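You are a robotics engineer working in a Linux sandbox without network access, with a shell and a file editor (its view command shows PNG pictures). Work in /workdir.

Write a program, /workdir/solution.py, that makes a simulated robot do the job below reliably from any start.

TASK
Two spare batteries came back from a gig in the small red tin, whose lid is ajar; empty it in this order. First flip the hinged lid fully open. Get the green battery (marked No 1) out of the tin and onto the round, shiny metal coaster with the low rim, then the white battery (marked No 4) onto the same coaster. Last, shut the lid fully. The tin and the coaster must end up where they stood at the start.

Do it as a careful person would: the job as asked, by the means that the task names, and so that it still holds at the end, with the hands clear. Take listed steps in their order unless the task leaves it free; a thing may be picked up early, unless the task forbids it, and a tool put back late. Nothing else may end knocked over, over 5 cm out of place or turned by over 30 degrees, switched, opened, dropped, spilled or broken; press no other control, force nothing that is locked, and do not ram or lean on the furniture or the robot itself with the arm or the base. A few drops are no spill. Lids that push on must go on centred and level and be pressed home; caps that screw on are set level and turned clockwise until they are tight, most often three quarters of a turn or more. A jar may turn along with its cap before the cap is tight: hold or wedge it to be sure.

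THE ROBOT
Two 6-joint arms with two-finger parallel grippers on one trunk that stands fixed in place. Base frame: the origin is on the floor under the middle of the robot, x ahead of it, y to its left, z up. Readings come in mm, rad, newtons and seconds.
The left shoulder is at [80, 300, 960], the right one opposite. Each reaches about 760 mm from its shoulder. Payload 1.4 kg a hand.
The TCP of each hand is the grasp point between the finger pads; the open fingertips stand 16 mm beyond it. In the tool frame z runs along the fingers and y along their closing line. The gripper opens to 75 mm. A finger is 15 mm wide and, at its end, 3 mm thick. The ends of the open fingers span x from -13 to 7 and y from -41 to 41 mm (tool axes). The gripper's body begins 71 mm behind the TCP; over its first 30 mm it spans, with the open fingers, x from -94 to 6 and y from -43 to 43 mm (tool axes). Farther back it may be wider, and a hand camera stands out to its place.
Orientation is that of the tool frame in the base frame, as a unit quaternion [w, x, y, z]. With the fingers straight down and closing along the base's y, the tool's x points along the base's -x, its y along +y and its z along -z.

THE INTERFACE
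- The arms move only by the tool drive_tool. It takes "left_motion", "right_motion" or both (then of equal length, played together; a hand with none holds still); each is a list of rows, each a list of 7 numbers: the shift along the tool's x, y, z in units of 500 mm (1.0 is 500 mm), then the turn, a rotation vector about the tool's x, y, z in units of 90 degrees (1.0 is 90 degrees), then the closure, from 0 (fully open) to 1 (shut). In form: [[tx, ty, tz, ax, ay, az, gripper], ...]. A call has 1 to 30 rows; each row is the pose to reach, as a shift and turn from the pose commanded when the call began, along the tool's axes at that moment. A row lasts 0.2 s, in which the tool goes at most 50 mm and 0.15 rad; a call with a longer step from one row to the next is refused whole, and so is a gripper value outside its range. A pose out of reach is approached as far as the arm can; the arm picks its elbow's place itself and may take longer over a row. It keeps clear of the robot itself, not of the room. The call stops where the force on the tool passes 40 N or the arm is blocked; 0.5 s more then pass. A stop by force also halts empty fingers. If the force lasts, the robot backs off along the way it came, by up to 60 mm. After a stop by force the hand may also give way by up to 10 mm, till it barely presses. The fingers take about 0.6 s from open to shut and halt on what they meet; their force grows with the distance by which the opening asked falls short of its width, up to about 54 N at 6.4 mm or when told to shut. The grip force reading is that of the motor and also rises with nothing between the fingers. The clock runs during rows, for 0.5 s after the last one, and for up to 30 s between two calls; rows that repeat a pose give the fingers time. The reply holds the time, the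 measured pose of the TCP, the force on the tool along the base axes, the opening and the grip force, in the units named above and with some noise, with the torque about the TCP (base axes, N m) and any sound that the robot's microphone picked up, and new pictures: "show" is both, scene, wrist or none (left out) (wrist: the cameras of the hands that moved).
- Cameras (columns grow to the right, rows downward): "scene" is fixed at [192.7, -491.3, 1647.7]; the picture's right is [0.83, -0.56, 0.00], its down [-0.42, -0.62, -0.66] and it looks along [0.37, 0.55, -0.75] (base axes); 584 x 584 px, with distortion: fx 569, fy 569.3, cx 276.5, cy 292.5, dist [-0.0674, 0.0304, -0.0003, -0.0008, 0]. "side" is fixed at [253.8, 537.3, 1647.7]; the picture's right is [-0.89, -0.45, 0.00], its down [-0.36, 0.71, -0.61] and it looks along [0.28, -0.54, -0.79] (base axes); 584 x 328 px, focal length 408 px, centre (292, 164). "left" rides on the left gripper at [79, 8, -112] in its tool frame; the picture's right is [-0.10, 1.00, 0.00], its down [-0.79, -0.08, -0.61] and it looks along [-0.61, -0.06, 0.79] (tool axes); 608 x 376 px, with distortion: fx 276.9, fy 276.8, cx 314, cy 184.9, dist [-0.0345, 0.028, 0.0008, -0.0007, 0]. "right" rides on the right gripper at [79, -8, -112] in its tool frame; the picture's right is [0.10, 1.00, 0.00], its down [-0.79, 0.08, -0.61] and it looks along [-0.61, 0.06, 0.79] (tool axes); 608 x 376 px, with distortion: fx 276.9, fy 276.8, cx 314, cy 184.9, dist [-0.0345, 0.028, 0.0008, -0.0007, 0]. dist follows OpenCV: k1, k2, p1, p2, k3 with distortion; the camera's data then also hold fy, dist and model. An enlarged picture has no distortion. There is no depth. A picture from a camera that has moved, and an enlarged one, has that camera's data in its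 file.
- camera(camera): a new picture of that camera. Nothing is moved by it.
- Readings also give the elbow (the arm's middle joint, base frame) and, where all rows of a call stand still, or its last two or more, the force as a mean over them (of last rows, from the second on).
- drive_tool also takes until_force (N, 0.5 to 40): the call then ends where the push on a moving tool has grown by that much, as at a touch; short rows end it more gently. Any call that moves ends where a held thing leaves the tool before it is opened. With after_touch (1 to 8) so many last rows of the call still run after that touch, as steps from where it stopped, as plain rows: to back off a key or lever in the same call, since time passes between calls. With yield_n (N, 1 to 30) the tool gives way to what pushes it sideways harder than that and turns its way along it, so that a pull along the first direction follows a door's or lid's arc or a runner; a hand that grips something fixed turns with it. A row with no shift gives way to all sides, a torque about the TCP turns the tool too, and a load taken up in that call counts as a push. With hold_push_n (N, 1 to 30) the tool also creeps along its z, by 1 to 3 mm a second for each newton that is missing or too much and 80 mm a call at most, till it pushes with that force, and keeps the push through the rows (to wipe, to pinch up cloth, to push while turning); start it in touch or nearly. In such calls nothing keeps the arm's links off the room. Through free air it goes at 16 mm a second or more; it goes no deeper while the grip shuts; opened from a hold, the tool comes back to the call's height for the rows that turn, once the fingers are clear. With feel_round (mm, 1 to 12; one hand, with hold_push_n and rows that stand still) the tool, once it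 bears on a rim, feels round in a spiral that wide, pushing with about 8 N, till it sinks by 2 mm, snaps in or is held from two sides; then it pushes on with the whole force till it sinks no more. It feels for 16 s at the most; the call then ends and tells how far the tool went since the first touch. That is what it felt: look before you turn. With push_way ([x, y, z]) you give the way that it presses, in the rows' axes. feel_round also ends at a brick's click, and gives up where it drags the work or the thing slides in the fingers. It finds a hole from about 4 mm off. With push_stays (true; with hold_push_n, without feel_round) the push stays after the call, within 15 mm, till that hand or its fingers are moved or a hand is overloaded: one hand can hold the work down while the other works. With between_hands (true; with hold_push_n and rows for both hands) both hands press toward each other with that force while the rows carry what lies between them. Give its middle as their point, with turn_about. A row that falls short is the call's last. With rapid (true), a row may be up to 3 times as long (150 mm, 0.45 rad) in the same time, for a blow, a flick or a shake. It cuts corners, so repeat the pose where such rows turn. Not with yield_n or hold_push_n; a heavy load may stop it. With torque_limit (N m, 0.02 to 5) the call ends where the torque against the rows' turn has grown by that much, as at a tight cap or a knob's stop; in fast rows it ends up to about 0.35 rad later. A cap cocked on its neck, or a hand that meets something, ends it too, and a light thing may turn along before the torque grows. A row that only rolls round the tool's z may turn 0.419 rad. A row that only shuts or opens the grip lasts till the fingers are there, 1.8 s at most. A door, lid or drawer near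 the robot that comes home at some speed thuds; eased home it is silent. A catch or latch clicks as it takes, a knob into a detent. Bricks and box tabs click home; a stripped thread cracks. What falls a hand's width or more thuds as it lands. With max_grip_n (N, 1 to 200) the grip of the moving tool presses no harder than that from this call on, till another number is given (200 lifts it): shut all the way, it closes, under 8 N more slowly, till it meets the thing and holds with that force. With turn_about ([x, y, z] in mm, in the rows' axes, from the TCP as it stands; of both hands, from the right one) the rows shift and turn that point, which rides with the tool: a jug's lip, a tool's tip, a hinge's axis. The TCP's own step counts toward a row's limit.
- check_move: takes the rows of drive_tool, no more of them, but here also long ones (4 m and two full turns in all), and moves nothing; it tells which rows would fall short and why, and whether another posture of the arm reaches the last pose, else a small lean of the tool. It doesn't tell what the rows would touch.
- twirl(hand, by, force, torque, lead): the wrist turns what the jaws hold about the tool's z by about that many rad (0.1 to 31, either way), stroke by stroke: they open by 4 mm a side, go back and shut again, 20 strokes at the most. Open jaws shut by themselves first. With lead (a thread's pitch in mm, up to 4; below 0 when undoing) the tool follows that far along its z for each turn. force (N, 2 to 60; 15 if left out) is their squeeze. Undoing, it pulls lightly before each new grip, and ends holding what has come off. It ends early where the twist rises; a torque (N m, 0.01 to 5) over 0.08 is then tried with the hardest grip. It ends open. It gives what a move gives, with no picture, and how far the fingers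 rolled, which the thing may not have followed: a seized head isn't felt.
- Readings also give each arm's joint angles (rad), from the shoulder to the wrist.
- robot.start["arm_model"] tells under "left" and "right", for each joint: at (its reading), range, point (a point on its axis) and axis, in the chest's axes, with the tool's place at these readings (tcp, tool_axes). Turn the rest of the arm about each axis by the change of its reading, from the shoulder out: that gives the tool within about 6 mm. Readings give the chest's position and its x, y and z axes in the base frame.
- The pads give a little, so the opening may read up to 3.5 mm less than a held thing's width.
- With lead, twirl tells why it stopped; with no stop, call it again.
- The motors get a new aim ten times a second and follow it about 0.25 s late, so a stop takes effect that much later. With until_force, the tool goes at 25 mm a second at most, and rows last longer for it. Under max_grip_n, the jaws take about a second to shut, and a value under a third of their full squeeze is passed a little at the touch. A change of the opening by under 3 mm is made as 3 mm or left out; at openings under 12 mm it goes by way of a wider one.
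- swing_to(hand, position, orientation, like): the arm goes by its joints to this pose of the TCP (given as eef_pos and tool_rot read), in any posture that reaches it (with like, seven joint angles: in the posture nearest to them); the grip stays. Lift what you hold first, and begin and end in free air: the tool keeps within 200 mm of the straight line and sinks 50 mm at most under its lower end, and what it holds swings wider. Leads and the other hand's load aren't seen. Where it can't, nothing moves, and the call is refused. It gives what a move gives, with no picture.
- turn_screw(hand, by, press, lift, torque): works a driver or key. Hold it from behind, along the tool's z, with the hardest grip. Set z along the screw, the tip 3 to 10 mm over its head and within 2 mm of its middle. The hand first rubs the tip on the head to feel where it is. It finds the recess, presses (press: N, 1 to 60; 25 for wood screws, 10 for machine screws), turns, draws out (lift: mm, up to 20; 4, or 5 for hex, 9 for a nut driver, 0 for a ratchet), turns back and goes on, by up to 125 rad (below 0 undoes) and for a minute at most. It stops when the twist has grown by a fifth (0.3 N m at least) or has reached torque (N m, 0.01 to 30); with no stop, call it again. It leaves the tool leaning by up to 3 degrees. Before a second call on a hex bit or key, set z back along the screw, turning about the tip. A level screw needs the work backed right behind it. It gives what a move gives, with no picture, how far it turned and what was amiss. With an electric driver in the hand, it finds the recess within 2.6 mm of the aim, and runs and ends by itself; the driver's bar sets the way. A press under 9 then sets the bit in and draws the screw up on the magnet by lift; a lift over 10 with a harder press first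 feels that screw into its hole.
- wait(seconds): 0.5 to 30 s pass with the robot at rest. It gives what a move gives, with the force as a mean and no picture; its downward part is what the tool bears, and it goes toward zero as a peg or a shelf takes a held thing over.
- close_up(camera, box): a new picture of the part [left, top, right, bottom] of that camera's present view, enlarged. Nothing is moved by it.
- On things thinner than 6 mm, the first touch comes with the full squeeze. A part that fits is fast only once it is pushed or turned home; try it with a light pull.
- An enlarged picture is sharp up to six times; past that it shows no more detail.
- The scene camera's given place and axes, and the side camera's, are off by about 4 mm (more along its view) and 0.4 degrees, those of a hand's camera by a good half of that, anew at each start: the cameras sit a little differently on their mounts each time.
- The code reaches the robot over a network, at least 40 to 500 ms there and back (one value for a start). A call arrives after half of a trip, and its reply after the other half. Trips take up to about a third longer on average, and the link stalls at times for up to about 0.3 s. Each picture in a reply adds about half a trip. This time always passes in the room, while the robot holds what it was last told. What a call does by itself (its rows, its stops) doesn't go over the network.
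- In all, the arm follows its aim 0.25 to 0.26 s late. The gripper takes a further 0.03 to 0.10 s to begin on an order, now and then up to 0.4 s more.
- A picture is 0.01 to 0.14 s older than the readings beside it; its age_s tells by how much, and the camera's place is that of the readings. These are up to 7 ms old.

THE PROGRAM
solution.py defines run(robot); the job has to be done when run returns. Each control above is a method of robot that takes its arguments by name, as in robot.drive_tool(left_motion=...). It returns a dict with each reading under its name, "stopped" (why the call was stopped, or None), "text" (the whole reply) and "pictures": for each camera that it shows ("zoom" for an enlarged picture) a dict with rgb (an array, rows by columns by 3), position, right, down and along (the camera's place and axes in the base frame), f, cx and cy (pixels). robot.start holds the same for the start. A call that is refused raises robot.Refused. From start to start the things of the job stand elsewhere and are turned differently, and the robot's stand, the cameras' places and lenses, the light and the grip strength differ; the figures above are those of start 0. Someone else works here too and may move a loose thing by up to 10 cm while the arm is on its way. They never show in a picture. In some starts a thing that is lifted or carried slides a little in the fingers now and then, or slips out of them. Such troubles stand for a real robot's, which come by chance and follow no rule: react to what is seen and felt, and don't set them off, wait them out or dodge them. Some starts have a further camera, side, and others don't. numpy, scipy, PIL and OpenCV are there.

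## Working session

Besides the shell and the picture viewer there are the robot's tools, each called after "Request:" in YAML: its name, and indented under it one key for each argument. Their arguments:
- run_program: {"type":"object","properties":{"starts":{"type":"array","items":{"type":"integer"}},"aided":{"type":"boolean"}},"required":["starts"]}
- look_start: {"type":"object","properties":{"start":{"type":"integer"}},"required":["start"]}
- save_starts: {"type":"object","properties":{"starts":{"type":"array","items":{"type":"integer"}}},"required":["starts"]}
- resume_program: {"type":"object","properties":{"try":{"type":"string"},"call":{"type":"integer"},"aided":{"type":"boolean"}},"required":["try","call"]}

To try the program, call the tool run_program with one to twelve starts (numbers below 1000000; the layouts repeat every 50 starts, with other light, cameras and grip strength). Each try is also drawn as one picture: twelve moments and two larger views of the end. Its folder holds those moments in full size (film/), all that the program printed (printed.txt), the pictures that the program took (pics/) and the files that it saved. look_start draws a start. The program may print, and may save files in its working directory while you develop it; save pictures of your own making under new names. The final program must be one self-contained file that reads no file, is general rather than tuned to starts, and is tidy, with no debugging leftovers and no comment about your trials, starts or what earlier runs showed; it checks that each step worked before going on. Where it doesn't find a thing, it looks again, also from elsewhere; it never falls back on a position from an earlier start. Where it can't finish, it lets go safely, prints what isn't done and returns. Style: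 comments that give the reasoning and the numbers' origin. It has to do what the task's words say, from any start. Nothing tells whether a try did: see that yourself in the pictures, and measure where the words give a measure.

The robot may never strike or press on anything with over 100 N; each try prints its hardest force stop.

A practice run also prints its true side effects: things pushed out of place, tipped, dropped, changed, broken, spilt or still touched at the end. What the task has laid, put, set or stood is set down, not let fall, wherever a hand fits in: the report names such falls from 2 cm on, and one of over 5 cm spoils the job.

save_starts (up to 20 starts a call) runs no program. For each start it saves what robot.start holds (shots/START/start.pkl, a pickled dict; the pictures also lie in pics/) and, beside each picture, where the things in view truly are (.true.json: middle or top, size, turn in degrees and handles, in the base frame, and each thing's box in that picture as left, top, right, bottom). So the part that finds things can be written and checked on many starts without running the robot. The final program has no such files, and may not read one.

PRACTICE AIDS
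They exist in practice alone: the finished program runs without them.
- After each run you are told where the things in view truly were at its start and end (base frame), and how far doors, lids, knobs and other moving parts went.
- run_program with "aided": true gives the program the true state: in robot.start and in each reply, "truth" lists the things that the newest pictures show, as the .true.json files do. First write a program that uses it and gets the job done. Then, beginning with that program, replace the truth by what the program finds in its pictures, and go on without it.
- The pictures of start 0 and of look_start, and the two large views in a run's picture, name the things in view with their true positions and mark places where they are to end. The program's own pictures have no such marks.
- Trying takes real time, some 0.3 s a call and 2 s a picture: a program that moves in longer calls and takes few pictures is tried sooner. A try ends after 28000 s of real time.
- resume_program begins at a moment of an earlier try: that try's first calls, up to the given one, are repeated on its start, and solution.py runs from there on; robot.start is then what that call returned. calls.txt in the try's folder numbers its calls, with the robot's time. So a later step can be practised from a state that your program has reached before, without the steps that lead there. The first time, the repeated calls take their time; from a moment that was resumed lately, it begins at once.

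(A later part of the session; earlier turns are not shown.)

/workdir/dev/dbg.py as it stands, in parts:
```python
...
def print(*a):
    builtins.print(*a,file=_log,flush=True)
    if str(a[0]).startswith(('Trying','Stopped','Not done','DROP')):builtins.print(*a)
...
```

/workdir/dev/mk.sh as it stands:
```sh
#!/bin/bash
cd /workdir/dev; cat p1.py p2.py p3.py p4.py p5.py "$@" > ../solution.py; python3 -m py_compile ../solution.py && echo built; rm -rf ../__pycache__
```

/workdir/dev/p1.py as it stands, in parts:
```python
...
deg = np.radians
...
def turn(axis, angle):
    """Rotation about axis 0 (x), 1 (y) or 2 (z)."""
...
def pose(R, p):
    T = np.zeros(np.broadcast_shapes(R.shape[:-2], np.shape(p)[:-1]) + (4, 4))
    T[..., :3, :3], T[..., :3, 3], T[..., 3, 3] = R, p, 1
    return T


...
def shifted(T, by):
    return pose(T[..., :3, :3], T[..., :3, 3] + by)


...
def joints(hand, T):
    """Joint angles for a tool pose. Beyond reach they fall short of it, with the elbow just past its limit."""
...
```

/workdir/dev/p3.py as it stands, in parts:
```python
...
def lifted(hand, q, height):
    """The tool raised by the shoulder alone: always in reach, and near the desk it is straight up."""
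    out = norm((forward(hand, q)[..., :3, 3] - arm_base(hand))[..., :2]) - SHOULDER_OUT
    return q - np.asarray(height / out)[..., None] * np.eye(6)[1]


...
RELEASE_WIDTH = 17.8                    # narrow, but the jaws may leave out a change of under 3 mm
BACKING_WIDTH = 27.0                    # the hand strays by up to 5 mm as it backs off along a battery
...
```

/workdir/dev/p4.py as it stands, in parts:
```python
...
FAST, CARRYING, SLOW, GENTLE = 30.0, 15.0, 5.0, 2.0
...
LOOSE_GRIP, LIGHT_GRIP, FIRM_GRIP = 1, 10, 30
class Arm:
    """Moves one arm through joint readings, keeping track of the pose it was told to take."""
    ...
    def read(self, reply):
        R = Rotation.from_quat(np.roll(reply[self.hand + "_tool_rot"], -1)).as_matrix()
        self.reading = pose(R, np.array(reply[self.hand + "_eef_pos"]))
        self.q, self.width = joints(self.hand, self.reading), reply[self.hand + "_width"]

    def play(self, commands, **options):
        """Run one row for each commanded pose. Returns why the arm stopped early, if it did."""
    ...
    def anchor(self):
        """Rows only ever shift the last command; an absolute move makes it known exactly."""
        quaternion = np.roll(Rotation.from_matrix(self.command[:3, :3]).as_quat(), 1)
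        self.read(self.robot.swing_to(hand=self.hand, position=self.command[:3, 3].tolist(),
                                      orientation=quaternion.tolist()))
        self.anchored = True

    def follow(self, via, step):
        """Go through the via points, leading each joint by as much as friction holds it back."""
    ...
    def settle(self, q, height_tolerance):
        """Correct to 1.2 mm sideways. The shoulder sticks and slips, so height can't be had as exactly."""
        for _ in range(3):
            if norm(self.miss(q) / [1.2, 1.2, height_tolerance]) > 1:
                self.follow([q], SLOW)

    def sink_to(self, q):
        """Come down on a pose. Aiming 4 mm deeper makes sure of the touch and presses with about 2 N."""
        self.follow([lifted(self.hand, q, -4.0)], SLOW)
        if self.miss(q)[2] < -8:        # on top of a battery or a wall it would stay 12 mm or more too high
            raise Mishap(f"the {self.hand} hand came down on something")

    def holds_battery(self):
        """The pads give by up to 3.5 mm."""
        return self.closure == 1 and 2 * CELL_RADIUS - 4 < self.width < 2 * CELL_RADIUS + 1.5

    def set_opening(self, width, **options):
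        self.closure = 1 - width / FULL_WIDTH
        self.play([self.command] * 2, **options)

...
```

View /workdir/m.png

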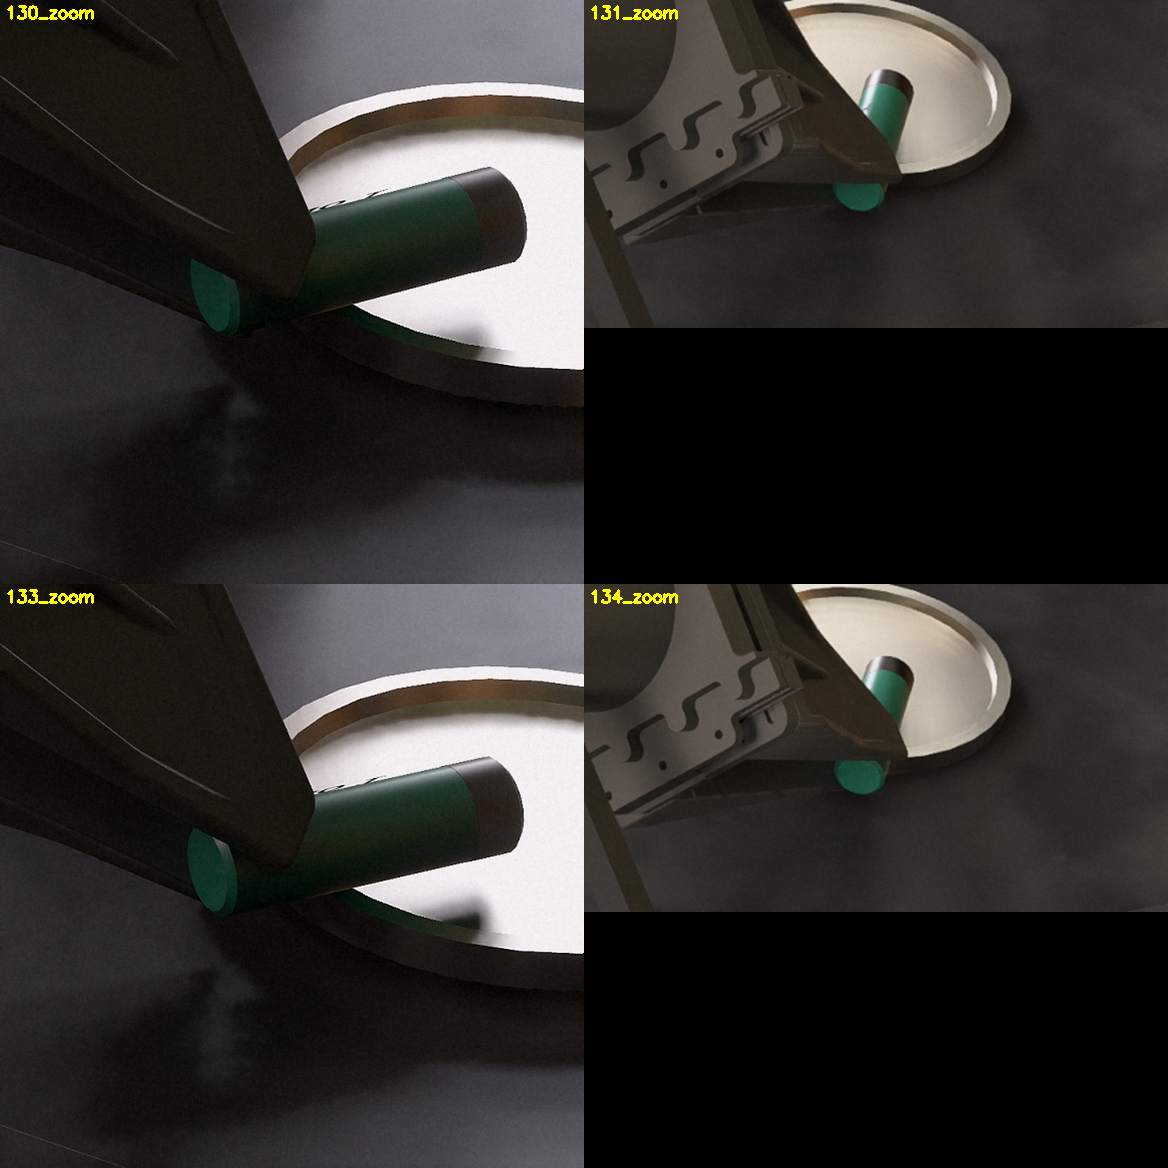

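```bash
cd /workdir; cat > dev/peek.py <<'E'
import numpy as np, cv2
def run(robot):
    def show(r,tag):
        t=r.get('truth'); t=t['things'] if isinstance(t,dict) else t
        print(tag,r.get('t'),[(k['name'][:8],k['centre'],k.get('turn') or k.get('yaw')) for k in (t or []) if 'battery' in k['name'] and k['centre'][0]>700])
    def st(r):print(r['t'],{k[6:]:r[k] for k in r if k.startswith('right_') and ('pos' in k or 'width' in k or 'force' in k or 'joint' in k)})
    st(robot.start)
    r=robot.drive_tool(right_motion=[[0,0,0,0,0,0,1-17.8/75]]*2);st(r)
    show(robot.camera(camera='scene'),'a')
    st(robot.wait(seconds=1.0))
    show(robot.camera(camera='scene'),'b')
E
cp dev/peek.py solution.py; ls -la runs/060_start712/ runs/063_start712; cat runs/063_start712/calls.txt | tail -14
```

```text
runs/060_start712/:
total 1316
drwxr-xr-x   4 agent agent    4096 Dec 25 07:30 .
drwxr-xr-x 145 agent agent    4096 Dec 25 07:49 ..
-rw-r--r--   1 agent agent    4770 Jan  1  1970 calls.txt
drwxr-xr-x   2 agent agent    4096 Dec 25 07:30 film
-rw-r--r--   1 agent agent 1215776 Jan  1  1970 film.png
drwxr-xr-x   2 agent agent   12288 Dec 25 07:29 pics
-rw-r--r--   1 agent agent    1374 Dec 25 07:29 printed.txt
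-rw-r--r--   1 agent agent   90999 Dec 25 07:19 solution.py

runs/063_start712:
total 860
drwxr-xr-x   4 agent agent   4096 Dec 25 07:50 .
drwxr-xr-x 145 agent agent   4096 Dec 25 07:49 ..
-rw-r--r--   1 agent agent   2234 Jan  1  1970 calls.txt
drwxr-xr-x   2 agent agent   4096 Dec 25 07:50 film
-rw-r--r--   1 agent agent 848074 Jan  1  1970 film.png
drwxr-xr-x   2 agent agent   4096 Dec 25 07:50 pics
-rw-r--r--   1 agent agent   1027 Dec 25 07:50 printed.txt
-rw-r--r--   1 agent agent   1094 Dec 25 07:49 solution.py
97 188.9 s close_up
98 191.2 s drive_tool
99 194.4 s drive_tool
100 196.6 s drive_tool
101 196.8 s camera
102 197.1 s camera
103 197.4 s close_up
104 197.7 s close_up
105 199.4 s drive_tool
106 199.6 s close_up
107 199.9 s close_up
108 201.6 s wait
109 201.8 s close_up
110 202.1 s close_up
```

Request:
resume_program:
  try: "060_start712"
  call: 100
  aided: true

```text
start 712: the program ran to its end; ended at 200 s after 4 calls; force stops 0; side effects: none; picture: runs/064_start712/film.png
truly, at the start (base frame, mm): pick tin lid middle [621.0, 101.0, 971.0], turned to 29.6 degrees (shut 0.0, open 115.0); rechargeable battery middle [608.0, 110.0, 942.0], turned -90.0 degrees; metal coaster middle [752.0, -3.0, 937.0], turned 90.0 degrees; rechargeable battery middle [633.0, 90.0, 942.0], turned -90.0 degrees; clear key middle [620.0, 369.0, 946.0], slid to -0.0 (shut 0.0, open 2.0); keypad full stop key middle [620.0, 388.0, 946.0], slid to -0.0 (shut 0.0, open 2.0); keypad zero key middle [620.0, 416.0, 946.0], slid to -0.0 (shut 0.0, open 2.0); keypad enter key middle [640.0, 369.0, 947.0], slid to -0.0 (shut 0.0, open 2.0); keypad three key middle [640.0, 388.0, 947.0], slid to -0.0 (shut 0.0, open 2.0); keypad two key middle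 [640.0, 406.0, 947.0], slid to -0.0 (shut 0.0, open 2.0); right arrow key middle [620.0, 449.0, 946.0], slid to -0.0 (shut 0.0, open 2.0); keypad equals key middle [661.0, 369.0, 948.0], slid to -0.0 (shut 0.0, open 2.0); keypad one key middle [640.0, 425.0, 947.0], slid to -0.0 (shut 0.0, open 2.0); keypad six key middle [661.0, 388.0, 948.0], slid to -0.0 (shut 0.0, open 2.0); down arrow key middle [620.0, 468.0, 946.0], slid to -0.0 (shut 0.0, open 2.0); keypad five key middle [661.0, 406.0, 948.0], slid to -0.0 (shut 0.0, open 2.0)
truly, at the end (base frame, mm): pick tin lid middle [650.0, 136.0, 986.0], turned to 115.0 degrees (shut 0.0, open 115.0); rechargeable battery middle [779.0, -93.0, 940.0], turned 118.0 degrees; metal coaster middle [752.0, -3.0, 937.0], turned 90.0 degrees; rechargeable battery middle [633.0, 89.0, 942.0], turned -90.0 degrees; desk mat middle [682.0, 113.0, 932.0], turned -90.0 degrees; pick tin middle [620.0, 100.0, 943.0], turned -40.0 degrees; speaker key middle [904.0, -138.0, 973.0], slid to -0.0 (shut 0.0, open 2.0); desk middle [873.0, 84.0, 889.0], slid to 0.1 (shut 0.0, open 170.0); small speaker middle [928.0, -140.0, 965.0], turned -94.0 degrees; earbud case middle [886.0, -194.0, 1058.0], turned -90.0 degrees; clear key middle [620.0, 369.0, 946.0], slid to -0.0 (shut 0.0, open 2.0); keypad full stop key middle [620.0, 388.0, 946.0], slid to -0.0 (shut 0.0, open 2.0); mouse pad middle [685.0, -301.0, 934.0], turned -90.0 degrees; earbud case lid middle [888.0, -188.0, 1098.0], turned to -0.0 degrees (shut 0.0, open 95.0); keypad enter key middle [640.0, 369.0, 947.0], slid to -0.0 (shut 0.0, open 2.0); keypad zero key middle [620.0, 416.0, 946.0], slid to -0.0 (shut 0.0, open 2.0)
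truly, parts that move: pick tin lid turns from 0 (shut) to 115 (open) degrees: 29.6 at the start, 29.6 to 115 on the way, 115 at the end; clear key slides from 0 (shut) to 2 (open) mm: -0 at the start, -0 to -0 on the way, -0 at the end; keypad full stop key slides from 0 (shut) to 2 (open) mm: -0 at the start, -0 to -0 on the way, -0 at the end; keypad zero key slides from 0 (shut) to 2 (open) mm: -0 at the start, -0 to -0 on the way, -0 at the end; keypad enter key slides from 0 (shut) to 2 (open) mm: -0 at the start, -0 to -0 on the way, -0 at the end; keypad three key slides from 0 (shut) to 2 (open) mm: -0 at the start, -0 to -0 on the way, -0 at the end; keypad two key slides from 0 (shut) to 2 (open) mm: -0 at the start, -0 to -0 on the way, -0 at the end; right arrow key slides from 0 (shut) to 2 (open) mm: -0 at the start, -0 to -0 on the way, -0 at the end
196.6 {'eef_pos': [733.9, -55.6, 943.2], 'force': [8.9, 3.6, 2.2], 'width': 13.8, 'finger_force': 5.9, 'joint angles': [0.389, 1.216, 0.0, 0.468, 0.389, 1.541, -0.918]}
197.9 {'eef_pos': [734.6, -55.9, 944.9], 'force': [5.4, 1.5, 0.9], 'mean force': [-0.62, -0.21, 0.61], 'width': 17.7, 'finger_force': 0.1, 'joint angles': [0.389, 1.234, 0.0, 0.428, 0.415, 1.545, -0.92]}
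a None [('recharge', [751.0, -46.0, 948.0], -43.0)]
199.9 {'eef_pos': [734.5, -55.9, 944.7], 'force': [6.4, 2.3, 1.0], 'mean force': [5.58, 2.34, 0.81], 'width': 17.7, 'finger_force': 0.1, 'joint angles': [0.389, 1.234, 0.0, 0.428, 0.415, 1.545, -0.92]}
b None [('recharge', [779.0, -93.0, 940.0], 118.0)]
```

```bash
cd /workdir; cat > dev/peek.py <<'E'
import numpy as np, cv2
def run(robot):
    def st(r,tag):print(tag,r['t'],r['right_eef_pos'],r['right_force'],r['right_joint angles'],r['right_width'])
    st(robot.start,'start')
    for k in range(6):st(robot.wait(seconds=0.5),'wait')
    for k in range(5):st(robot.drive_tool(right_motion=[[0,0,0,0,0,0,1]]),'row')
    for k in range(3):st(robot.wait(seconds=0.5),'wait')
    for k in range(2):st(robot.drive_tool(right_motion=[[0,0,0,0,0,0,1]]*4),'rows')
E
cp dev/peek.py solution.py
```

```text
(no output)
```

Request:
resume_program:
  try: "060_start712"
  call: 100

```text
start 712: the program ran to its end; ended at 216 s after 16 calls; force stops 0; side effects: cell is still touched; picture: runs/065_start712/film.png
truly, at the start (base frame, mm): pick tin lid middle [621.0, 101.0, 971.0], turned to 29.6 degrees (shut 0.0, open 115.0); rechargeable battery middle [608.0, 110.0, 942.0], turned -90.0 degrees; metal coaster middle [752.0, -3.0, 937.0], turned 90.0 degrees; rechargeable battery middle [633.0, 90.0, 942.0], turned -90.0 degrees; clear key middle [620.0, 369.0, 946.0], slid to -0.0 (shut 0.0, open 2.0); keypad full stop key middle [620.0, 388.0, 946.0], slid to -0.0 (shut 0.0, open 2.0); keypad zero key middle [620.0, 416.0, 946.0], slid to -0.0 (shut 0.0, open 2.0); keypad enter key middle [640.0, 369.0, 947.0], slid to -0.0 (shut 0.0, open 2.0); keypad three key middle [640.0, 388.0,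 947.0], slid to -0.0 (shut 0.0, open 2.0); keypad two key middle [640.0, 406.0, 947.0], slid to -0.0 (shut 0.0, open 2.0); right arrow key middle [620.0, 449.0, 946.0], slid to -0.0 (shut 0.0, open 2.0); keypad equals key middle [661.0, 369.0, 948.0], slid to -0.0 (shut 0.0, open 2.0); keypad one key middle [640.0, 425.0, 947.0], slid to -0.0 (shut 0.0, open 2.0); keypad six key middle [661.0, 388.0, 948.0], slid to -0.0 (shut 0.0, open 2.0); down arrow key middle [620.0, 468.0, 946.0], slid to -0.0 (shut 0.0, open 2.0); keypad five key middle [661.0, 406.0, 948.0], slid to -0.0 (shut 0.0, open 2.0)
truly, at the end (base frame, mm): pick tin lid middle [650.0, 136.0, 986.0], turned to 115.0 degrees (shut 0.0, open 115.0); rechargeable battery middle [738.0, -37.0, 949.0], turned -35.0 degrees; metal coaster middle [752.0, -3.0, 937.0], turned 90.0 degrees; rechargeable battery middle [633.0, 89.0, 942.0], turned -90.0 degrees; desk mat middle [682.0, 113.0, 932.0], turned -90.0 degrees; pick tin middle [620.0, 100.0, 943.0], turned -40.0 degrees; speaker key middle [904.0, -138.0, 973.0], slid to -0.0 (shut 0.0, open 2.0); desk middle [873.0, 84.0, 889.0], slid to 0.1 (shut 0.0, open 170.0); small speaker middle [928.0, -140.0, 965.0], turned -94.0 degrees; clear key middle [620.0, 369.0, 946.0], slid to -0.0 (shut 0.0, open 2.0); earbud case middle [886.0, -194.0, 1058.0], turned -90.0 degrees; keypad full stop key middle [620.0, 388.0, 946.0], slid to -0.0 (shut 0.0, open 2.0); mouse pad middle [685.0, -301.0, 934.0], turned -90.0 degrees; keypad enter key middle [640.0, 369.0, 947.0], slid to -0.0 (shut 0.0, open 2.0); keypad zero key middle [620.0, 416.0, 946.0], slid to -0.0 (shut 0.0, open 2.0); earbud case lid middle [888.0, -188.0, 1098.0], turned to -0.0 degrees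 (shut 0.0, open 95.0)
truly, parts that move: pick tin lid turns from 0 (shut) to 115 (open) degrees: 29.6 at the start, 29.6 to 115 on the way, 115 at the end; clear key slides from 0 (shut) to 2 (open) mm: -0 at the start, -0 to -0 on the way, -0 at the end; keypad full stop key slides from 0 (shut) to 2 (open) mm: -0 at the start, -0 to -0 on the way, -0 at the end; keypad zero key slides from 0 (shut) to 2 (open) mm: -0 at the start, -0 to -0 on the way, -0 at the end; keypad enter key slides from 0 (shut) to 2 (open) mm: -0 at the start, -0 to -0 on the way, -0 at the end; keypad three key slides from 0 (shut) to 2 (open) mm: -0 at the start, -0 to -0 on the way, -0 at the end; keypad two key slides from 0 (shut) to 2 (open) mm: -0 at the start, -0 to -0 on the way, -0 at the end; right arrow key slides from 0 (shut) to 2 (open) mm: -0 at the start, -0 to -0 on the way, -0 at the end
start 196.6 [733.9, -55.6, 943.2] [8.9, 3.6, 2.2] [0.389, 1.216, 0.0, 0.468, 0.389, 1.541, -0.918] 13.8
wait 197.8 [733.4, -56.0, 940.7] [-0.2, -0.7, -0.7] [0.389, 1.225, 0.0, 0.456, 0.405, 1.539, -0.92] 13.8
wait 198.9 [733.9, -56.5, 942.5] [-12.6, -4.7, -2.8] [0.387, 1.208, 0.0, 0.489, 0.379, 1.539, -0.918] 13.8
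wait 200.1 [733.7, -56.7, 942.4] [6.0, 2.0, -0.4] [0.387, 1.218, 0.0, 0.463, 0.398, 1.539, -0.916] 13.8
wait 201.3 [734.6, -56.1, 943.0] [9.2, 4.4, 0.5] [0.389, 1.215, 0.0, 0.476, 0.38, 1.539, -0.92] 13.8
wait 202.5 [733.3, -56.0, 943.2] [0.5, 1.0, 0.4] [0.389, 1.204, 0.0, 0.492, 0.377, 1.539, -0.916] 13.8
wait 203.7 [733.7, -56.4, 944.7] [10.4, 3.7, 1.4] [0.389, 1.21, 0.0, 0.476, 0.387, 1.541, -0.918] 13.8
row 204.8 [733.3, -56.5, 940.9] [7.0, 3.1, 0.9] [0.389, 1.234, 0.0, 0.435, 0.421, 1.541, -0.918] 13.8
row 206.6 [732.5, -56.6, 938.1] [-10.8, -4.6, -1.1] [0.389, 1.223, 0.0, 0.463, 0.405, 1.541, -0.918] 13.8
row 207.5 [733.3, -56.1, 942.2] [1.8, 0.5, 0.1] [0.389, 1.222, 0.0, 0.454, 0.405, 1.541, -0.918] 13.8
row 208.4 [733.3, -56.2, 942.2] [2.0, 1.1, 0.4] [0.389, 1.222, 0.0, 0.456, 0.405, 1.541, -0.918] 13.8
row 209.3 [733.3, -56.2, 942.1] [1.7, -0.3, 0.8] [0.389, 1.222, 0.0, 0.456, 0.405, 1.541, -0.918] 13.8
wait 210.5 [733.3, -56.2, 942.0] [1.4, 0.2, 0.4] [0.389, 1.223, 0.0, 0.456, 0.405, 1.541, -0.918] 13.8
wait 211.7 [733.2, -56.2, 941.9] [1.1, 0.7, 1.8] [0.389, 1.223, 0.0, 0.456, 0.405, 1.541, -0.918] 13.8
wait 212.9 [733.2, -56.2, 941.9] [1.1, 1.1, 1.2] [0.389, 1.223, 0.0, 0.456, 0.405, 1.541, -0.918] 13.8
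rows 214.4 [733.2, -56.2, 941.8] [1.4, 1.0, 1.0] [0.389, 1.223, 0.0, 0.456, 0.405, 1.541, -0.918] 13.8
rows 215.9 [733.2, -56.2, 941.7] [1.2, 0.4, -0.1] [0.389, 1.223, 0.0, 0.456, 0.405, 1.541, -0.918] 13.8
```

```bash
cd /workdir/dev; cat > exp1.py <<'E'

def run(robot):
    np.set_printoptions(suppress=True,linewidth=200,precision=3)
    arm=Arm(robot,'right');arm.raised=True;arm.closure=1.0
    arm.anchor()
    base=np.array([0.389,1.05,0.46,0.42,-0.03,-0.918])
    print(arm.q)
    for e in (0.70,0.62,0.58,0.55,0.52,0.50,0.48,0.46,0.44,0.42,0.40,0.46,0.50,0.54):
        q=base.copy();q[2]=e;q[1]-=(e-0.46)/2;q[3]-=(e-0.46)/2
        try:arm.follow([q],SLOW*2)
        except Mishap as m:print(m)
        rows=[]
        for k in range(8):
            r=robot.wait(seconds=0.5);arm.read(r);rows.append(np.r_[r['right_joint angles'][3],r['right_eef_pos'][2]])
        rows=np.array(rows)
        print(e,'told %.3f'%joints('right',arm.command)[2],rows[:,0],'dz %.1f'%np.ptp(rows[:,1]))
E
./mk.sh exp1.py
```

```text
built
```

Request:
resume_program:
  try: "060_start712"
  call: 109

```text
start 712: the program ran to its end; ended at 378 s after 127 calls; force stops 0; side effects: none; picture: runs/066_start712/film.png
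truly, at the start (base frame, mm): pick tin lid middle [621.0, 101.0, 971.0], turned to 29.6 degrees (shut 0.0, open 115.0); rechargeable battery middle [608.0, 110.0, 942.0], turned -90.0 degrees; metal coaster middle [752.0, -3.0, 937.0], turned 90.0 degrees; rechargeable battery middle [633.0, 90.0, 942.0], turned -90.0 degrees; clear key middle [620.0, 369.0, 946.0], slid to -0.0 (shut 0.0, open 2.0); keypad full stop key middle [620.0, 388.0, 946.0], slid to -0.0 (shut 0.0, open 2.0); keypad zero key middle [620.0, 416.0, 946.0], slid to -0.0 (shut 0.0, open 2.0); keypad enter key middle [640.0, 369.0, 947.0], slid to -0.0 (shut 0.0, open 2.0); keypad three key middle [640.0, 388.0, 947.0], slid to -0.0 (shut 0.0, open 2.0); keypad two key middle [640.0, 406.0, 947.0], slid to -0.0 (shut 0.0, open 2.0); right arrow key middle [620.0, 449.0, 946.0], slid to -0.0 (shut 0.0, open 2.0); keypad equals key middle [661.0, 369.0, 948.0], slid to -0.0 (shut 0.0, open 2.0); keypad one key middle [640.0, 425.0, 947.0], slid to -0.0 (shut 0.0, open 2.0); keypad six key middle [661.0, 388.0, 948.0], slid to -0.0 (shut 0.0, open 2.0); down arrow key middle [620.0, 468.0, 946.0], slid to -0.0 (shut 0.0, open 2.0); keypad five key middle [661.0, 406.0, 948.0], slid to -0.0 (shut 0.0, open 2.0)
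truly, at the end (base frame, mm): pick tin lid middle [650.0, 136.0, 986.0], turned to 115.0 degrees (shut 0.0, open 115.0); rechargeable battery middle [779.0, -93.0, 940.0], turned 118.0 degrees; metal coaster middle [752.0, -3.0, 937.0], turned 90.0 degrees; rechargeable battery middle [633.0, 89.0, 942.0], turned -90.0 degrees; earbud case middle [886.0, -194.0, 1058.0], turned -90.0 degrees; earbud case lid middle [888.0, -188.0, 1098.0], turned to -0.0 degrees (shut 0.0, open 95.0); speaker key middle [904.0, -138.0, 973.0], slid to -0.0 (shut 0.0, open 2.0); desk mat middle [682.0, 113.0, 932.0], turned -90.0 degrees; pick tin middle [620.0, 100.0, 943.0], turned -40.0 degrees; clear key middle [620.0, 369.0, 946.0], slid to -0.0 (shut 0.0, open 2.0); keypad full stop key middle [620.0, 388.0, 946.0], slid to -0.0 (shut 0.0, open 2.0); small speaker middle [928.0, -140.0, 965.0], turned -94.0 degrees; tablet middle [889.0, 109.0, 1091.0], turned -90.0 degrees; keypad enter key middle [640.0, 369.0, 947.0], slid to -0.0 (shut 0.0, open 2.0); keypad zero key middle [620.0, 416.0, 946.0], slid to -0.0 (shut 0.0, open 2.0); keypad three key middle [640.0, 388.0, 947.0], slid to -0.0 (shut 0.0, open 2.0)
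truly, parts that move: pick tin lid turns from 0 (shut) to 115 (open) degrees: 29.6 at the start, 29.6 to 115 on the way, 115 at the end; clear key slides from 0 (shut) to 2 (open) mm: -0 at the start, -0 to -0 on the way, -0 at the end; keypad full stop key slides from 0 (shut) to 2 (open) mm: -0 at the start, -0 to -0 on the way, -0 at the end; keypad zero key slides from 0 (shut) to 2 (open) mm: -0 at the start, -0 to -0 on the way, -0 at the end; keypad enter key slides from 0 (shut) to 2 (open) mm: -0 at the start, -0 to -0 on the way, -0 at the end; keypad three key slides from 0 (shut) to 2 (open) mm: -0 at the start, -0 to -0 on the way, -0 at the end; keypad two key slides from 0 (shut) to 2 (open) mm: -0 at the start, -0 to -0 on the way, -0 at the end; right arrow key slides from 0 (shut) to 2 (open) mm: -0 at the start, -0 to -0 on the way, -0 at the end
[ 0.384  1.142  0.548  0.377  0.044 -0.92 ]
0.7 told 0.707 [0.698 0.698 0.698 0.698 0.698 0.698 0.698 0.698] dz 0.6
0.62 told 0.613 [0.625 0.623 0.623 0.623 0.623 0.623 0.623 0.623] dz 0.3
0.58 told 0.573 [0.557 0.557 0.557 0.557 0.557 0.557 0.557 0.557] dz 0.6
0.55 told 0.543 [0.527 0.527 0.527 0.527 0.527 0.527 0.527 0.527] dz 0.1
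0.52 told 0.520 [0.517 0.517 0.517 0.517 0.517 0.517 0.517 0.517] dz 0.4
0.5 told 0.493 [0.529 0.529 0.529 0.529 0.527 0.527 0.527 0.527] dz 0.1
0.48 told 0.473 [0.496 0.496 0.496 0.496 0.496 0.496 0.496 0.497] dz 0.4
0.46 told 0.453 [0.49 0.49 0.49 0.49 0.49 0.49 0.49 0.49] dz 0.1
0.44 told 0.433 [0.471 0.471 0.471 0.471 0.471 0.469 0.469 0.469] dz 0.9
0.42 told 0.420 [0.384 0.384 0.384 0.386 0.386 0.386 0.386 0.386] dz 0.8
0.4 told 0.420 [0.424 0.424 0.422 0.422 0.422 0.421 0.421 0.421] dz 0.9
0.46 told 0.467 [0.475 0.475 0.475 0.475 0.475 0.475 0.475 0.473] dz 0.9
0.5 told 0.507 [0.522 0.522 0.522 0.522 0.522 0.522 0.52  0.52 ] dz 0.5
0.54 told 0.547 [0.553 0.553 0.553 0.553 0.553 0.553 0.553 0.553] dz 0.3
```

```bash
cd /workdir/dev; cat > exp2.py <<'E'

def run(robot):
    np.set_printoptions(suppress=True,linewidth=200,precision=3)
    arm=Arm(robot,'right');arm.raised=True;arm.closure=1.0
    arm.anchor()
    T0=pose(Rotation.from_quat(np.roll([0.494,-0.53,0.679,-0.12],-1)).as_matrix(),np.array([733.9,-55.6,943.2]))
    out=turn(2,0.389)[:,0]
    def series(n):
        rows=[[arm.q[2],arm.reading[2,3]]]
        for k in range(n):
            r=robot.wait(seconds=0.5);arm.read(r);rows.append([arm.q[2],arm.reading[2,3]])
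        rows=np.array(rows)
        return 'e '+' '.join('%d'%(1000*v) for v in rows[:,0])+' z '+' '.join('%.1f'%(v-940) for v in rows[:,1])
    for d in (0,0.3,-0.3,0.6,-1,-1.5,-2,-3,-4,-6,0,0.3,-0.6,-1,-2,-3):
        q=joints('right',shifted(T0,d*out))
        try:
            arm.follow([lifted('right',q,20)],SLOW);arm.settle(lifted('right',q,20),8)
            arm.set_opening(0.0,max_grip_n=LOOSE_GRIP)
            arm.sink_to(q)
            a=series(2)
            arm.play([arm.reading])
            print(d,'q %.3f'%q[2],a,'| told %.3f'%joints('right',arm.command)[2],series(4),'w',arm.width)
        except Mishap as m:print(m)
E
./mk.sh exp2.py
```

```text
built
```

Request:
resume_program:
  try: "060_start712"
  call: 97

```text
start 712: the program ran to its end; ended at 484 s after 194 calls; force stops 0; side effects: cell is still touched; picture: runs/067_start712/film.png
truly, at the start (base frame, mm): pick tin lid middle [621.0, 101.0, 971.0], turned to 29.6 degrees (shut 0.0, open 115.0); rechargeable battery middle [608.0, 110.0, 942.0], turned -90.0 degrees; metal coaster middle [752.0, -3.0, 937.0], turned 90.0 degrees; rechargeable battery middle [633.0, 90.0, 942.0], turned -90.0 degrees; clear key middle [620.0, 369.0, 946.0], slid to -0.0 (shut 0.0, open 2.0); keypad full stop key middle [620.0, 388.0, 946.0], slid to -0.0 (shut 0.0, open 2.0); keypad zero key middle [620.0, 416.0, 946.0], slid to -0.0 (shut 0.0, open 2.0); keypad enter key middle [640.0, 369.0, 947.0], slid to -0.0 (shut 0.0, open 2.0); keypad three key middle [640.0, 388.0, 947.0], slid to -0.0 (shut 0.0, open 2.0); keypad two key middle [640.0, 406.0, 947.0], slid to -0.0 (shut 0.0, open 2.0); right arrow key middle [620.0, 449.0, 946.0], slid to -0.0 (shut 0.0,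 open 2.0); keypad equals key middle [661.0, 369.0, 948.0], slid to -0.0 (shut 0.0, open 2.0); keypad one key middle [640.0, 425.0, 947.0], slid to -0.0 (shut 0.0, open 2.0); keypad six key middle [661.0, 388.0, 948.0], slid to -0.0 (shut 0.0, open 2.0); down arrow key middle [620.0, 468.0, 946.0], slid to -0.0 (shut 0.0, open 2.0); keypad five key middle [661.0, 406.0, 948.0], slid to -0.0 (shut 0.0, open 2.0)
truly, at the end (base frame, mm): pick tin lid middle [650.0, 136.0, 986.0], turned to 115.0 degrees (shut 0.0, open 115.0); rechargeable battery middle [737.0, -37.0, 949.0], turned -34.0 degrees; metal coaster middle [753.0, -3.0, 937.0], turned 90.0 degrees; rechargeable battery middle [633.0, 89.0, 942.0], turned -90.0 degrees; desk mat middle [682.0, 113.0, 932.0], turned -90.0 degrees; pick tin middle [620.0, 100.0, 943.0], turned -40.0 degrees; speaker key middle [904.0, -138.0, 973.0], slid to -0.0 (shut 0.0, open 2.0); desk middle [873.0, 84.0, 889.0], slid to 0.1 (shut 0.0, open 170.0); small speaker middle [928.0, -140.0, 965.0], turned -94.0 degrees; clear key middle [620.0, 369.0, 946.0], slid to -0.0 (shut 0.0, open 2.0); earbud case middle [886.0, -194.0, 1058.0], turned -90.0 degrees; keypad full stop key middle [620.0, 388.0, 946.0], slid to -0.0 (shut 0.0, open 2.0); mouse pad middle [685.0, -301.0, 934.0], turned -90.0 degrees; keypad enter key middle [640.0, 369.0, 947.0], slid to -0.0 (shut 0.0, open 2.0); keypad zero key middle [620.0, 416.0, 946.0], slid to -0.0 (shut 0.0, open 2.0); earbud case lid middle [888.0, -188.0, 1098.0], turned to -0.0 degrees (shut 0.0, open 95.0)
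truly, parts that move: pick tin lid turns from 0 (shut) to 115 (open) degrees: 29.6 at the start, 29.6 to 115 on the way, 115 at the end; clear key slides from 0 (shut) to 2 (open) mm: -0 at the start, -0 to -0 on the way, -0 at the end; keypad full stop key slides from 0 (shut) to 2 (open) mm: -0 at the start, -0 to -0 on the way, -0 at the end; keypad zero key slides from 0 (shut) to 2 (open) mm: -0 at the start, -0 to -0 on the way, -0 at the end; keypad enter key slides from 0 (shut) to 2 (open) mm: -0 at the start, -0 to -0 on the way, -0 at the end; keypad three key slides from 0 (shut) to 2 (open) mm: -0 at the start, -0 to -0 on the way, -0 at the end; keypad two key slides from 0 (shut) to 2 (open) mm: -0 at the start, -0 to -0 on the way, -0 at the end; right arrow key slides from 0 (shut) to 2 (open) mm: -0 at the start, -0 to -0 on the way, -0 at the end
0 q 0.464 e 421 421 421 z 1.8 1.8 1.8 | told 0.421 e 419 419 419 419 419 z -2.2 2.7 2.7 2.7 2.7 w 13.8
0.3 q 0.453 e 492 497 500 z 1.5 1.2 1.2 | told 0.501 e 506 509 509 509 509 z 1.7 1.8 1.8 1.8 1.8 w 13.8
-0.3 q 0.474 e 502 501 498 z 0.9 1.0 1.0 | told 0.499 e 518 518 518 519 519 z 1.3 1.2 1.2 1.2 1.2 w 13.8
0.6 q 0.442 e 419 419 419 z 1.2 1.3 1.3 | told 0.420 e 419 419 419 419 419 z -12.0 1.7 1.7 1.7 1.7 w 13.8
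-1 q 0.495 e 523 526 526 z 0.3 0.3 0.3 | told 0.526 e 500 509 509 509 509 z 0.6 0.6 0.6 0.6 0.6 w 13.8
-1.5 q 0.510 e 483 481 478 z 0.3 0.3 0.3 | told 0.479 e 504 503 490 491 491 z 0.8 0.6 0.6 0.6 0.6 w 13.8
-2 q 0.523 e 532 530 530 z 0.4 0.4 0.4 | told 0.531 e 529 535 535 535 535 z 0.0 0.5 0.5 0.5 0.5 w 13.8
-3 q 0.549 e 569 567 567 z -0.2 -0.1 -0.1 | told 0.568 e 587 588 588 588 588 z 0.3 0.1 0.1 0.1 0.1 w 13.8
-4 q 0.572 e 581 581 582 z 5.8 5.7 5.6 | told 0.582 e 582 585 585 585 582 z 5.6 5.6 5.6 5.6 5.6 w 13.8
-6 q 0.615 e 644 644 642 z -0.5 -0.6 -0.6 | told 0.643 e 651 648 648 648 648 z -0.6 -0.3 -0.3 -0.3 -0.3 w 13.8
0 q 0.464 e 500 500 500 z 0.5 0.5 0.5 | told 0.500 e 490 489 489 489 489 z 0.5 0.8 0.8 0.8 0.8 w 13.8
0.3 q 0.453 e 459 458 459 z 0.6 0.6 0.5 | told 0.459 e 454 446 446 446 446 z -0.1 0.9 0.9 0.9 0.9 w 13.8
-0.6 q 0.483 e 475 512 513 z 4.9 0.0 0.0 | told 0.513 e 563 563 566 564 564 z -0.6 -0.1 0.1 0.1 0.2 w 13.8
-1 q 0.495 e 521 518 521 z -0.2 0.0 0.0 | told 0.522 e 523 515 515 515 515 z 0.4 0.2 0.2 0.2 0.2 w 13.8
-2 q 0.523 e 551 551 551 z -0.3 -0.4 -0.4 | told 0.552 e 584 588 586 589 589 z 3.4 -0.7 -0.7 -0.7 -0.7 w 13.8
-3 q 0.549 e 561 561 559 z -0.7 -0.7 -0.8 | told 0.559 e 572 568 568 568 568 z -0.6 -0.5 -0.5 -0.5 -0.5 w 13.6
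```

```bash
cd /workdir/dev; cat > exp3.py <<'E'

def run(robot):
    np.set_printoptions(suppress=True,linewidth=200,precision=0)
    arm=Arm(robot,'right');arm.raised=True;arm.closure=1.0
    arm.anchor()
    T0=pose(Rotation.from_quat(np.roll([0.494,-0.53,0.679,-0.12],-1)).as_matrix(),np.array([733.9,-55.6,943.2]))
    out=turn(2,0.389)[:,0];R=turn(2,deg(54))
    def where():
        t=robot.camera(camera='scene')['truth'];t=t['things'] if isinstance(t,dict) else t
        b=[k for k in t if 'battery' in k['name'] and k['centre'][0]>690]
        if not b:return None
        return np.r_[(np.array(b[0]['centre'])-[752,-3,940])@R,b[0].get('turn') or b[0].get('yaw')]
    def still():
        for k in range(12):
            q=arm.q;arm.read(robot.wait(seconds=0.5))
            if np.abs(arm.q-q).max()<0.006:break
        return k
    rng=np.random.default_rng(1)
    for n in range(22):
        d=rng.uniform(-2,0.3)
        q=joints('right',shifted(T0,d*out+[-8*np.sin(deg(54)),8*np.cos(deg(54)),0]*np.array(0.0)))
        try:
            arm.follow([lifted('right',q,20)],SLOW);arm.settle(lifted('right',q,20),8)
            arm.set_opening(0.0,max_grip_n=LOOSE_GRIP)
            arm.sink_to(q)
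            arm.play([arm.reading]);k=still()
            a=where();z=[arm.reading[2,3]]
            arm.set_opening(RELEASE_WIDTH);z.append(arm.reading[2,3]);w=arm.width
            arm.read(robot.wait(seconds=1.0))
            b=where()
            arm.set_opening(BACKING_WIDTH);z.append(arm.reading[2,3])
            arm.read(robot.wait(seconds=0.5))
            c=where()
            print('%.1f e %.2f waits %d'%(d,arm.q[2],k),a,b-a,c-b,'z',' '.join('%.1f'%(v-940) for v in z),'w',w)
            arm.sink_to(q)
            arm.set_opening(0.0,max_grip_n=FIRM_GRIP)
            if not arm.holds_battery():print('lost');break
        except Mishap as m:print(m)
E
./mk.sh exp3.py
```

```text
built
```

Request:
resume_program:
  try: "060_start712"
  call: 97
  aided: true

```text
start 712: the program ran to its end; ended at 354 s after 114 calls; force stops 0; side effects: cell is still touched; picture: runs/068_start712/film.png
truly, at the start (base frame, mm): pick tin lid middle [621.0, 101.0, 971.0], turned to 29.6 degrees (shut 0.0, open 115.0); rechargeable battery middle [608.0, 110.0, 942.0], turned -90.0 degrees; metal coaster middle [752.0, -3.0, 937.0], turned 90.0 degrees; rechargeable battery middle [633.0, 90.0, 942.0], turned -90.0 degrees; clear key middle [620.0, 369.0, 946.0], slid to -0.0 (shut 0.0, open 2.0); keypad full stop key middle [620.0, 388.0, 946.0], slid to -0.0 (shut 0.0, open 2.0); keypad zero key middle [620.0, 416.0, 946.0], slid to -0.0 (shut 0.0, open 2.0); keypad enter key middle [640.0, 369.0, 947.0], slid to -0.0 (shut 0.0, open 2.0); keypad three key middle [640.0, 388.0, 947.0], slid to -0.0 (shut 0.0, open 2.0); keypad two key middle [640.0, 406.0, 947.0], slid to -0.0 (shut 0.0, open 2.0); right arrow key middle [620.0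, 449.0, 946.0], slid to -0.0 (shut 0.0, open 2.0); keypad equals key middle [661.0, 369.0, 948.0], slid to -0.0 (shut 0.0, open 2.0); keypad one key middle [640.0, 425.0, 947.0], slid to -0.0 (shut 0.0, open 2.0); keypad six key middle [661.0, 388.0, 948.0], slid to -0.0 (shut 0.0, open 2.0); down arrow key middle [620.0, 468.0, 946.0], slid to -0.0 (shut 0.0, open 2.0); keypad five key middle [661.0, 406.0, 948.0], slid to -0.0 (shut 0.0, open 2.0)
truly, at the end (base frame, mm): pick tin lid middle [650.0, 136.0, 986.0], turned to 115.0 degrees (shut 0.0, open 115.0); rechargeable battery middle [759.0, -38.0, 948.0], turned 86.0 degrees; metal coaster middle [754.0, -1.0, 937.0], turned 91.0 degrees; rechargeable battery middle [633.0, 89.0, 942.0], turned -90.0 degrees; desk mat middle [682.0, 113.0, 932.0], turned -90.0 degrees; pick tin middle [620.0, 100.0, 943.0], turned -40.0 degrees; speaker key middle [904.0, -138.0, 973.0], slid to -0.0 (shut 0.0, open 2.0); desk middle [873.0, 84.0, 889.0], slid to 0.1 (shut 0.0, open 170.0); small speaker middle [928.0, -140.0, 965.0], turned -94.0 degrees; clear key middle [620.0, 369.0, 946.0], slid to -0.0 (shut 0.0, open 2.0); earbud case middle [886.0, -194.0, 1058.0], turned -90.0 degrees; keypad full stop key middle [620.0, 388.0, 946.0], slid to -0.0 (shut 0.0, open 2.0); mouse pad middle [685.0, -301.0, 934.0], turned -90.0 degrees; keypad enter key middle [640.0, 369.0, 947.0], slid to -0.0 (shut 0.0, open 2.0); keypad zero key middle [620.0, 416.0, 946.0], slid to -0.0 (shut 0.0, open 2.0); earbud case lid middle [888.0, -188.0, 1098.0], turned to -0.0 degrees (shut 0.0, open 95.0)
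truly, parts that move: pick tin lid turns from 0 (shut) to 115 (open) degrees: 29.6 at the start, 29.6 to 115 on the way, 115 at the end; clear key slides from 0 (shut) to 2 (open) mm: -0 at the start, -0 to -0 on the way, -0 at the end; keypad full stop key slides from 0 (shut) to 2 (open) mm: -0 at the start, -0 to -0 on the way, -0 at the end; keypad zero key slides from 0 (shut) to 2 (open) mm: -0 at the start, -0 to -0 on the way, -0 at the end; keypad enter key slides from 0 (shut) to 2 (open) mm: -0 at the start, -0 to -0 on the way, -0 at the end; keypad three key slides from 0 (shut) to 2 (open) mm: -0 at the start, -0 to -0 on the way, -0 at the end; keypad two key slides from 0 (shut) to 2 (open) mm: -0 at the start, -0 to -0 on the way, -0 at the end; right arrow key slides from 0 (shut) to 2 (open) mm: -0 at the start, -0 to -0 on the way, -0 at the end
-0.8 e 0.47 waits 5 [-34. -13.   9. -37.] [ 0.  0. -1.  2.] [1. 1. 0. 0.] z 2.8 3.1 4.8 w 17.7
0.2 e 0.49 waits 0 [-31. -12.   9. -37.] [ 0. -7. -1.  1.] [ 0.  0.  0. -4.] z 2.7 6.1 8.3 w 17.7
-1.7 e 0.54 waits 0 [-29. -13.   9. -33.] [  1.  -2.  -1. -10.] [0. 0. 0. 0.] z 3.2 0.7 3.5 w 17.5
0.2 e 0.47 waits 1 [-29. -15.   9. -34.] [ 1.  1. -1. -4.] [0. 0. 0. 0.] z 3.8 3.8 4.1 w 17.7
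-1.3 e 0.55 waits 0 [-29. -13.   9. -28.] [ 0.  0. -1. -6.] [0. 0. 0. 0.] z 2.3 2.4 3.6 w 17.7
-1.0 e 0.49 waits 1 [-30. -10.   9. -26.] [ 0.  0. -1. -6.] [0. 0. 0. 0.] z 2.9 3.2 4.9 w 17.5
-0.1 e 0.49 waits 1 [-28. -11.   9. -21.] [  3.  -9.  -1. 155.] [ 0.  0.  0. -1.] z 1.2 4.4 9.7 w 17.5
lost
```

```bash
cd /workdir/dev; ./mk.sh; ls t_*.py; sed -n 260,403p p1.py | grep -n "def \|^[A-Z_, ]* = " ; grep -l "coaster_spots" t_*.py; cat $(grep -l coaster_spots t_*.py | tail -1) | head -40
```

```text
built
t_any.py
t_b.py
t_b2.py
t_b3.py
t_b4.py
t_b5.py
t_b6.py
t_c.py
t_carry.py
t_edge.py
t_find.py
t_fr.py
t_kin.py
t_pert.py
t_plan.py
t_push.py
t_r.py
t_r2.py
t_relay.py
t_roll.py
t_sh.py
t_t.py
t_tv.py
t_v.py
t_w.py
2:    def __init__(self, centre, axis):
5:    def moved(self, T):
8:    def frame(self):
12:    def balls(self):
17:    def hull(self):
22:    def distance(self, points):
32:ERRORS = {"left": np.arange(0, 12), "right": np.arange(12, 24),
34:TIN, YAW, LID, COASTER, DESK = np.arange(36, 38), 38, 39, np.arange(40, 42), 42
35:FIRST_TIN, FIRST_YAW, FIRST_COASTER = np.arange(43, 45), 45, np.arange(46, 48)
37:ARM_SPREAD = np.r_[deg([0.5, 0.5, 0.7, 2.5, 1.5, 2.0]), [4.0] * 3, deg([0.4] * 3)]
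38:CAMERA_SPREAD = np.r_[[4.0] * 3, deg([0.4] * 3)]
40:ARM_DRIFT = np.r_[deg([0.15, 0.1, 0.1, 0.2, 0.2, 0.2]), [0.5] * 3, [0.0] * 3]
43:def tin_frame(x):
47:def coaster_centre(x):
51:def frame_of(x, place):
58:def way_back(x, thing):
63:def turn_back(x, thing):
69:def in_tin(x, points):
73:def on_coaster(x, points, margin=0.0):
77:def place_of(x, point):
81:def floor_under(x, points, margin=0.0):
85:def true_pose(x, hand, q):
91:def linearised(function, x, active):
94:    J = np.zeros((len(value), len(x)))
103:    def __init__(self, x, P):
107:    def initial():
111:    def loosened(self, index, spread):
112:        P = self.P.copy()
116:    def with_values(self, index, values):
121:    def with_first_places(self):
127:    def surprise(self, later):
132:    def updated(self, misfit, around, active, noise, weight=1.0, cutoff=np.inf):
141:            P = inv(prior + J.T @ (J * w[:, None]))
t_carry.py
t_push.py
import sys,pickle
sys.path.insert(0,'/workdir')
exec(open('p1.py').read()+open('p2.py').read()+open('p3.py').read()+open('p4.py').read())
np.set_printoptions(suppress=True,linewidth=200,precision=3)
d=pickle.load(open('/workdir/runs/046_start402/v55.pkl','rb'))
x=d['fitted'][0];print(d['q'],d['held'],d['batteries'])
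others=[Battery(*b) for b in d['batteries'].values()]
for g in GRIPS:
    if g.hand=='left' and norm(g.battery.centre-d['held'][0])<0.1:break
print(GRIPS.index(g),g.overlap)
c,T=plan_release(x,g,*coaster_spots(x,g,others),others)
q=joints_for(x,'left',T);print(c,q,forward('left',q)[:3,3])
laid=g.battery.moved(T).frame()
way,push=laid[:3,0],min(overhang(x,laid)+5,g.overlap+4);print(overhang(x,laid),push)
end=np.r_[(laid[:3,3]-CELL_HALF*way)[:2],coaster_centre(x)[2]+COASTER_TOP+CELL_RADIUS]
touching=shifted(T,np.minimum(end-carry(T,NOSE)[0],[np.inf,np.inf,0]))
Q=joints_for(x,'left',shifted(touching,np.outer([-6,push,push-8],way)));print(Q,forward('left',Q)[:,:3,3]);print(JOINT_LOW)
print(carry(touching,finger_skin())[:,2].min()-x[DESK], headroom(x,touching,bulk_outline('left')))
```

```bash
cd /workdir/dev; head -30 t_carry.py; sed -n 300,345p p1.py
```

```text
__name__='x';exec(open('t_plan.py').read())
def gname(g):
    k=GRIPS.index(g)%30;return g.hand[0],(15,25,35,43,50)[k//6],(-15,-8,0,9,15,21)[k%6]
def describe(x,b,oth,depth=0):
    t=time.time()
    g,tk=plan_carry(x,b,oth)
    if not g:return 'NONE',None
    pc,T,w=plan_pick(x,g,b,oth)
    rc,U=plan_release(x,g,*(coaster_spots(x,g,oth) if g is tk else relay_spots(x,tk,oth)),oth)
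    if U is None:return 'NOREL',None
    nb=g.battery.moved(U);B=U@inv(g.pose)
    fall=nb.centre[2]-floor_under(x,nb.centre)-7;nb.centre[2]-=fall;nb.axis=unit(nb.axis*[1,1,0])
    nb.centre+=fall*np.tan(np.arcsin(B[2,1]))*unit(np.cross(UP,nb.axis))
    if not on_coaster(x,nb.centre) and depth<2:
        o2,nb2=describe(x,nb,oth,depth+1);return f'{"%s%d/%d"%gname(g)} p{pc:.0f} →'+o2,nb2
    o=f'{"%s%d/%d"%gname(g)} p{pc:.0f} r{rc:.1f} tw {np.degrees(np.arcsin(B[2,1])):.0f} sl {np.degrees(np.arcsin(-B[2,0])):.0f} fall {fall:.1f} R {norm(nb.centre[:2]-x[COASTER]):.0f}'
    so=norm((nb.centre-25*nb.axis)[:2]-x[COASTER])-43
    if so>2:nb.centre+=min(so+5,g.overlap)*nb.axis;o+=f'>{norm(nb.centre[:2]-x[COASTER]):.0f}'
    return o+f' {time.time()-t:.1f}s',nb
if __name__=='x':
  for s in map(int,sys.argv[1:]) if sys.argv[1:] else range(50):
    x,(g,w)=state(s,114)
    o,ng=describe(x,g,[w]);o2=describe(x,w,[ng])[0] if ng else ''
    print(s,x[COASTER].round().astype(int),'|',o,'||',o2,flush=True)


def tin_frame(x):
    return pose(turn(2, x[YAW]), np.r_[x[TIN], x[DESK]])


def coaster_centre(x):
    return np.r_[x[COASTER], x[DESK]]


def frame_of(x, place):
    """The frame that whatever lies in the tin, on the coaster or on the mat moves along with."""
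    if place == "tin":
        return tin_frame(x)
    return pose(np.eye(3), coaster_centre(x) if place == "coaster" else x[DESK] * UP)


def way_back(x, thing):
    """From where the tin or the coaster stands to where it stood at the start."""
    return np.r_[x[FIRST_TIN] - x[TIN] if thing == "tin" else x[FIRST_COASTER] - x[COASTER], 0.0]


def turn_back(x, thing):
    """The turn that the tin needs. As turning also shifts it, 20 of the 30 degrees allowed are let pass."""
    angle = (x[FIRST_YAW] - x[YAW] + np.pi / 2) % np.pi - np.pi / 2     # shut, it looks alike both ways round
    return angle if thing == "tin" and abs(angle) > deg(20) else 0.0


def in_tin(x, points):
    return (np.abs((points[..., :2] - x[TIN]) @ turn(2, x[YAW])[:2, :2]) < TIN_BOX[1, :2]).all(-1)


def on_coaster(x, points, margin=0.0):
    return norm(points[..., :2] - x[COASTER]) < COASTER_RADIUS + margin


def place_of(x, point):
    return "tin" if in_tin(x, point) else "coaster" if on_coaster(x, point) else "mat"


def floor_under(x, points, margin=0.0):
    return x[DESK] + TIN_FLOOR * in_tin(x, points) + COASTER_TOP * on_coaster(x, points, margin)


def true_pose(x, hand, q):
    """Where the tool really is when the joints read q."""
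```

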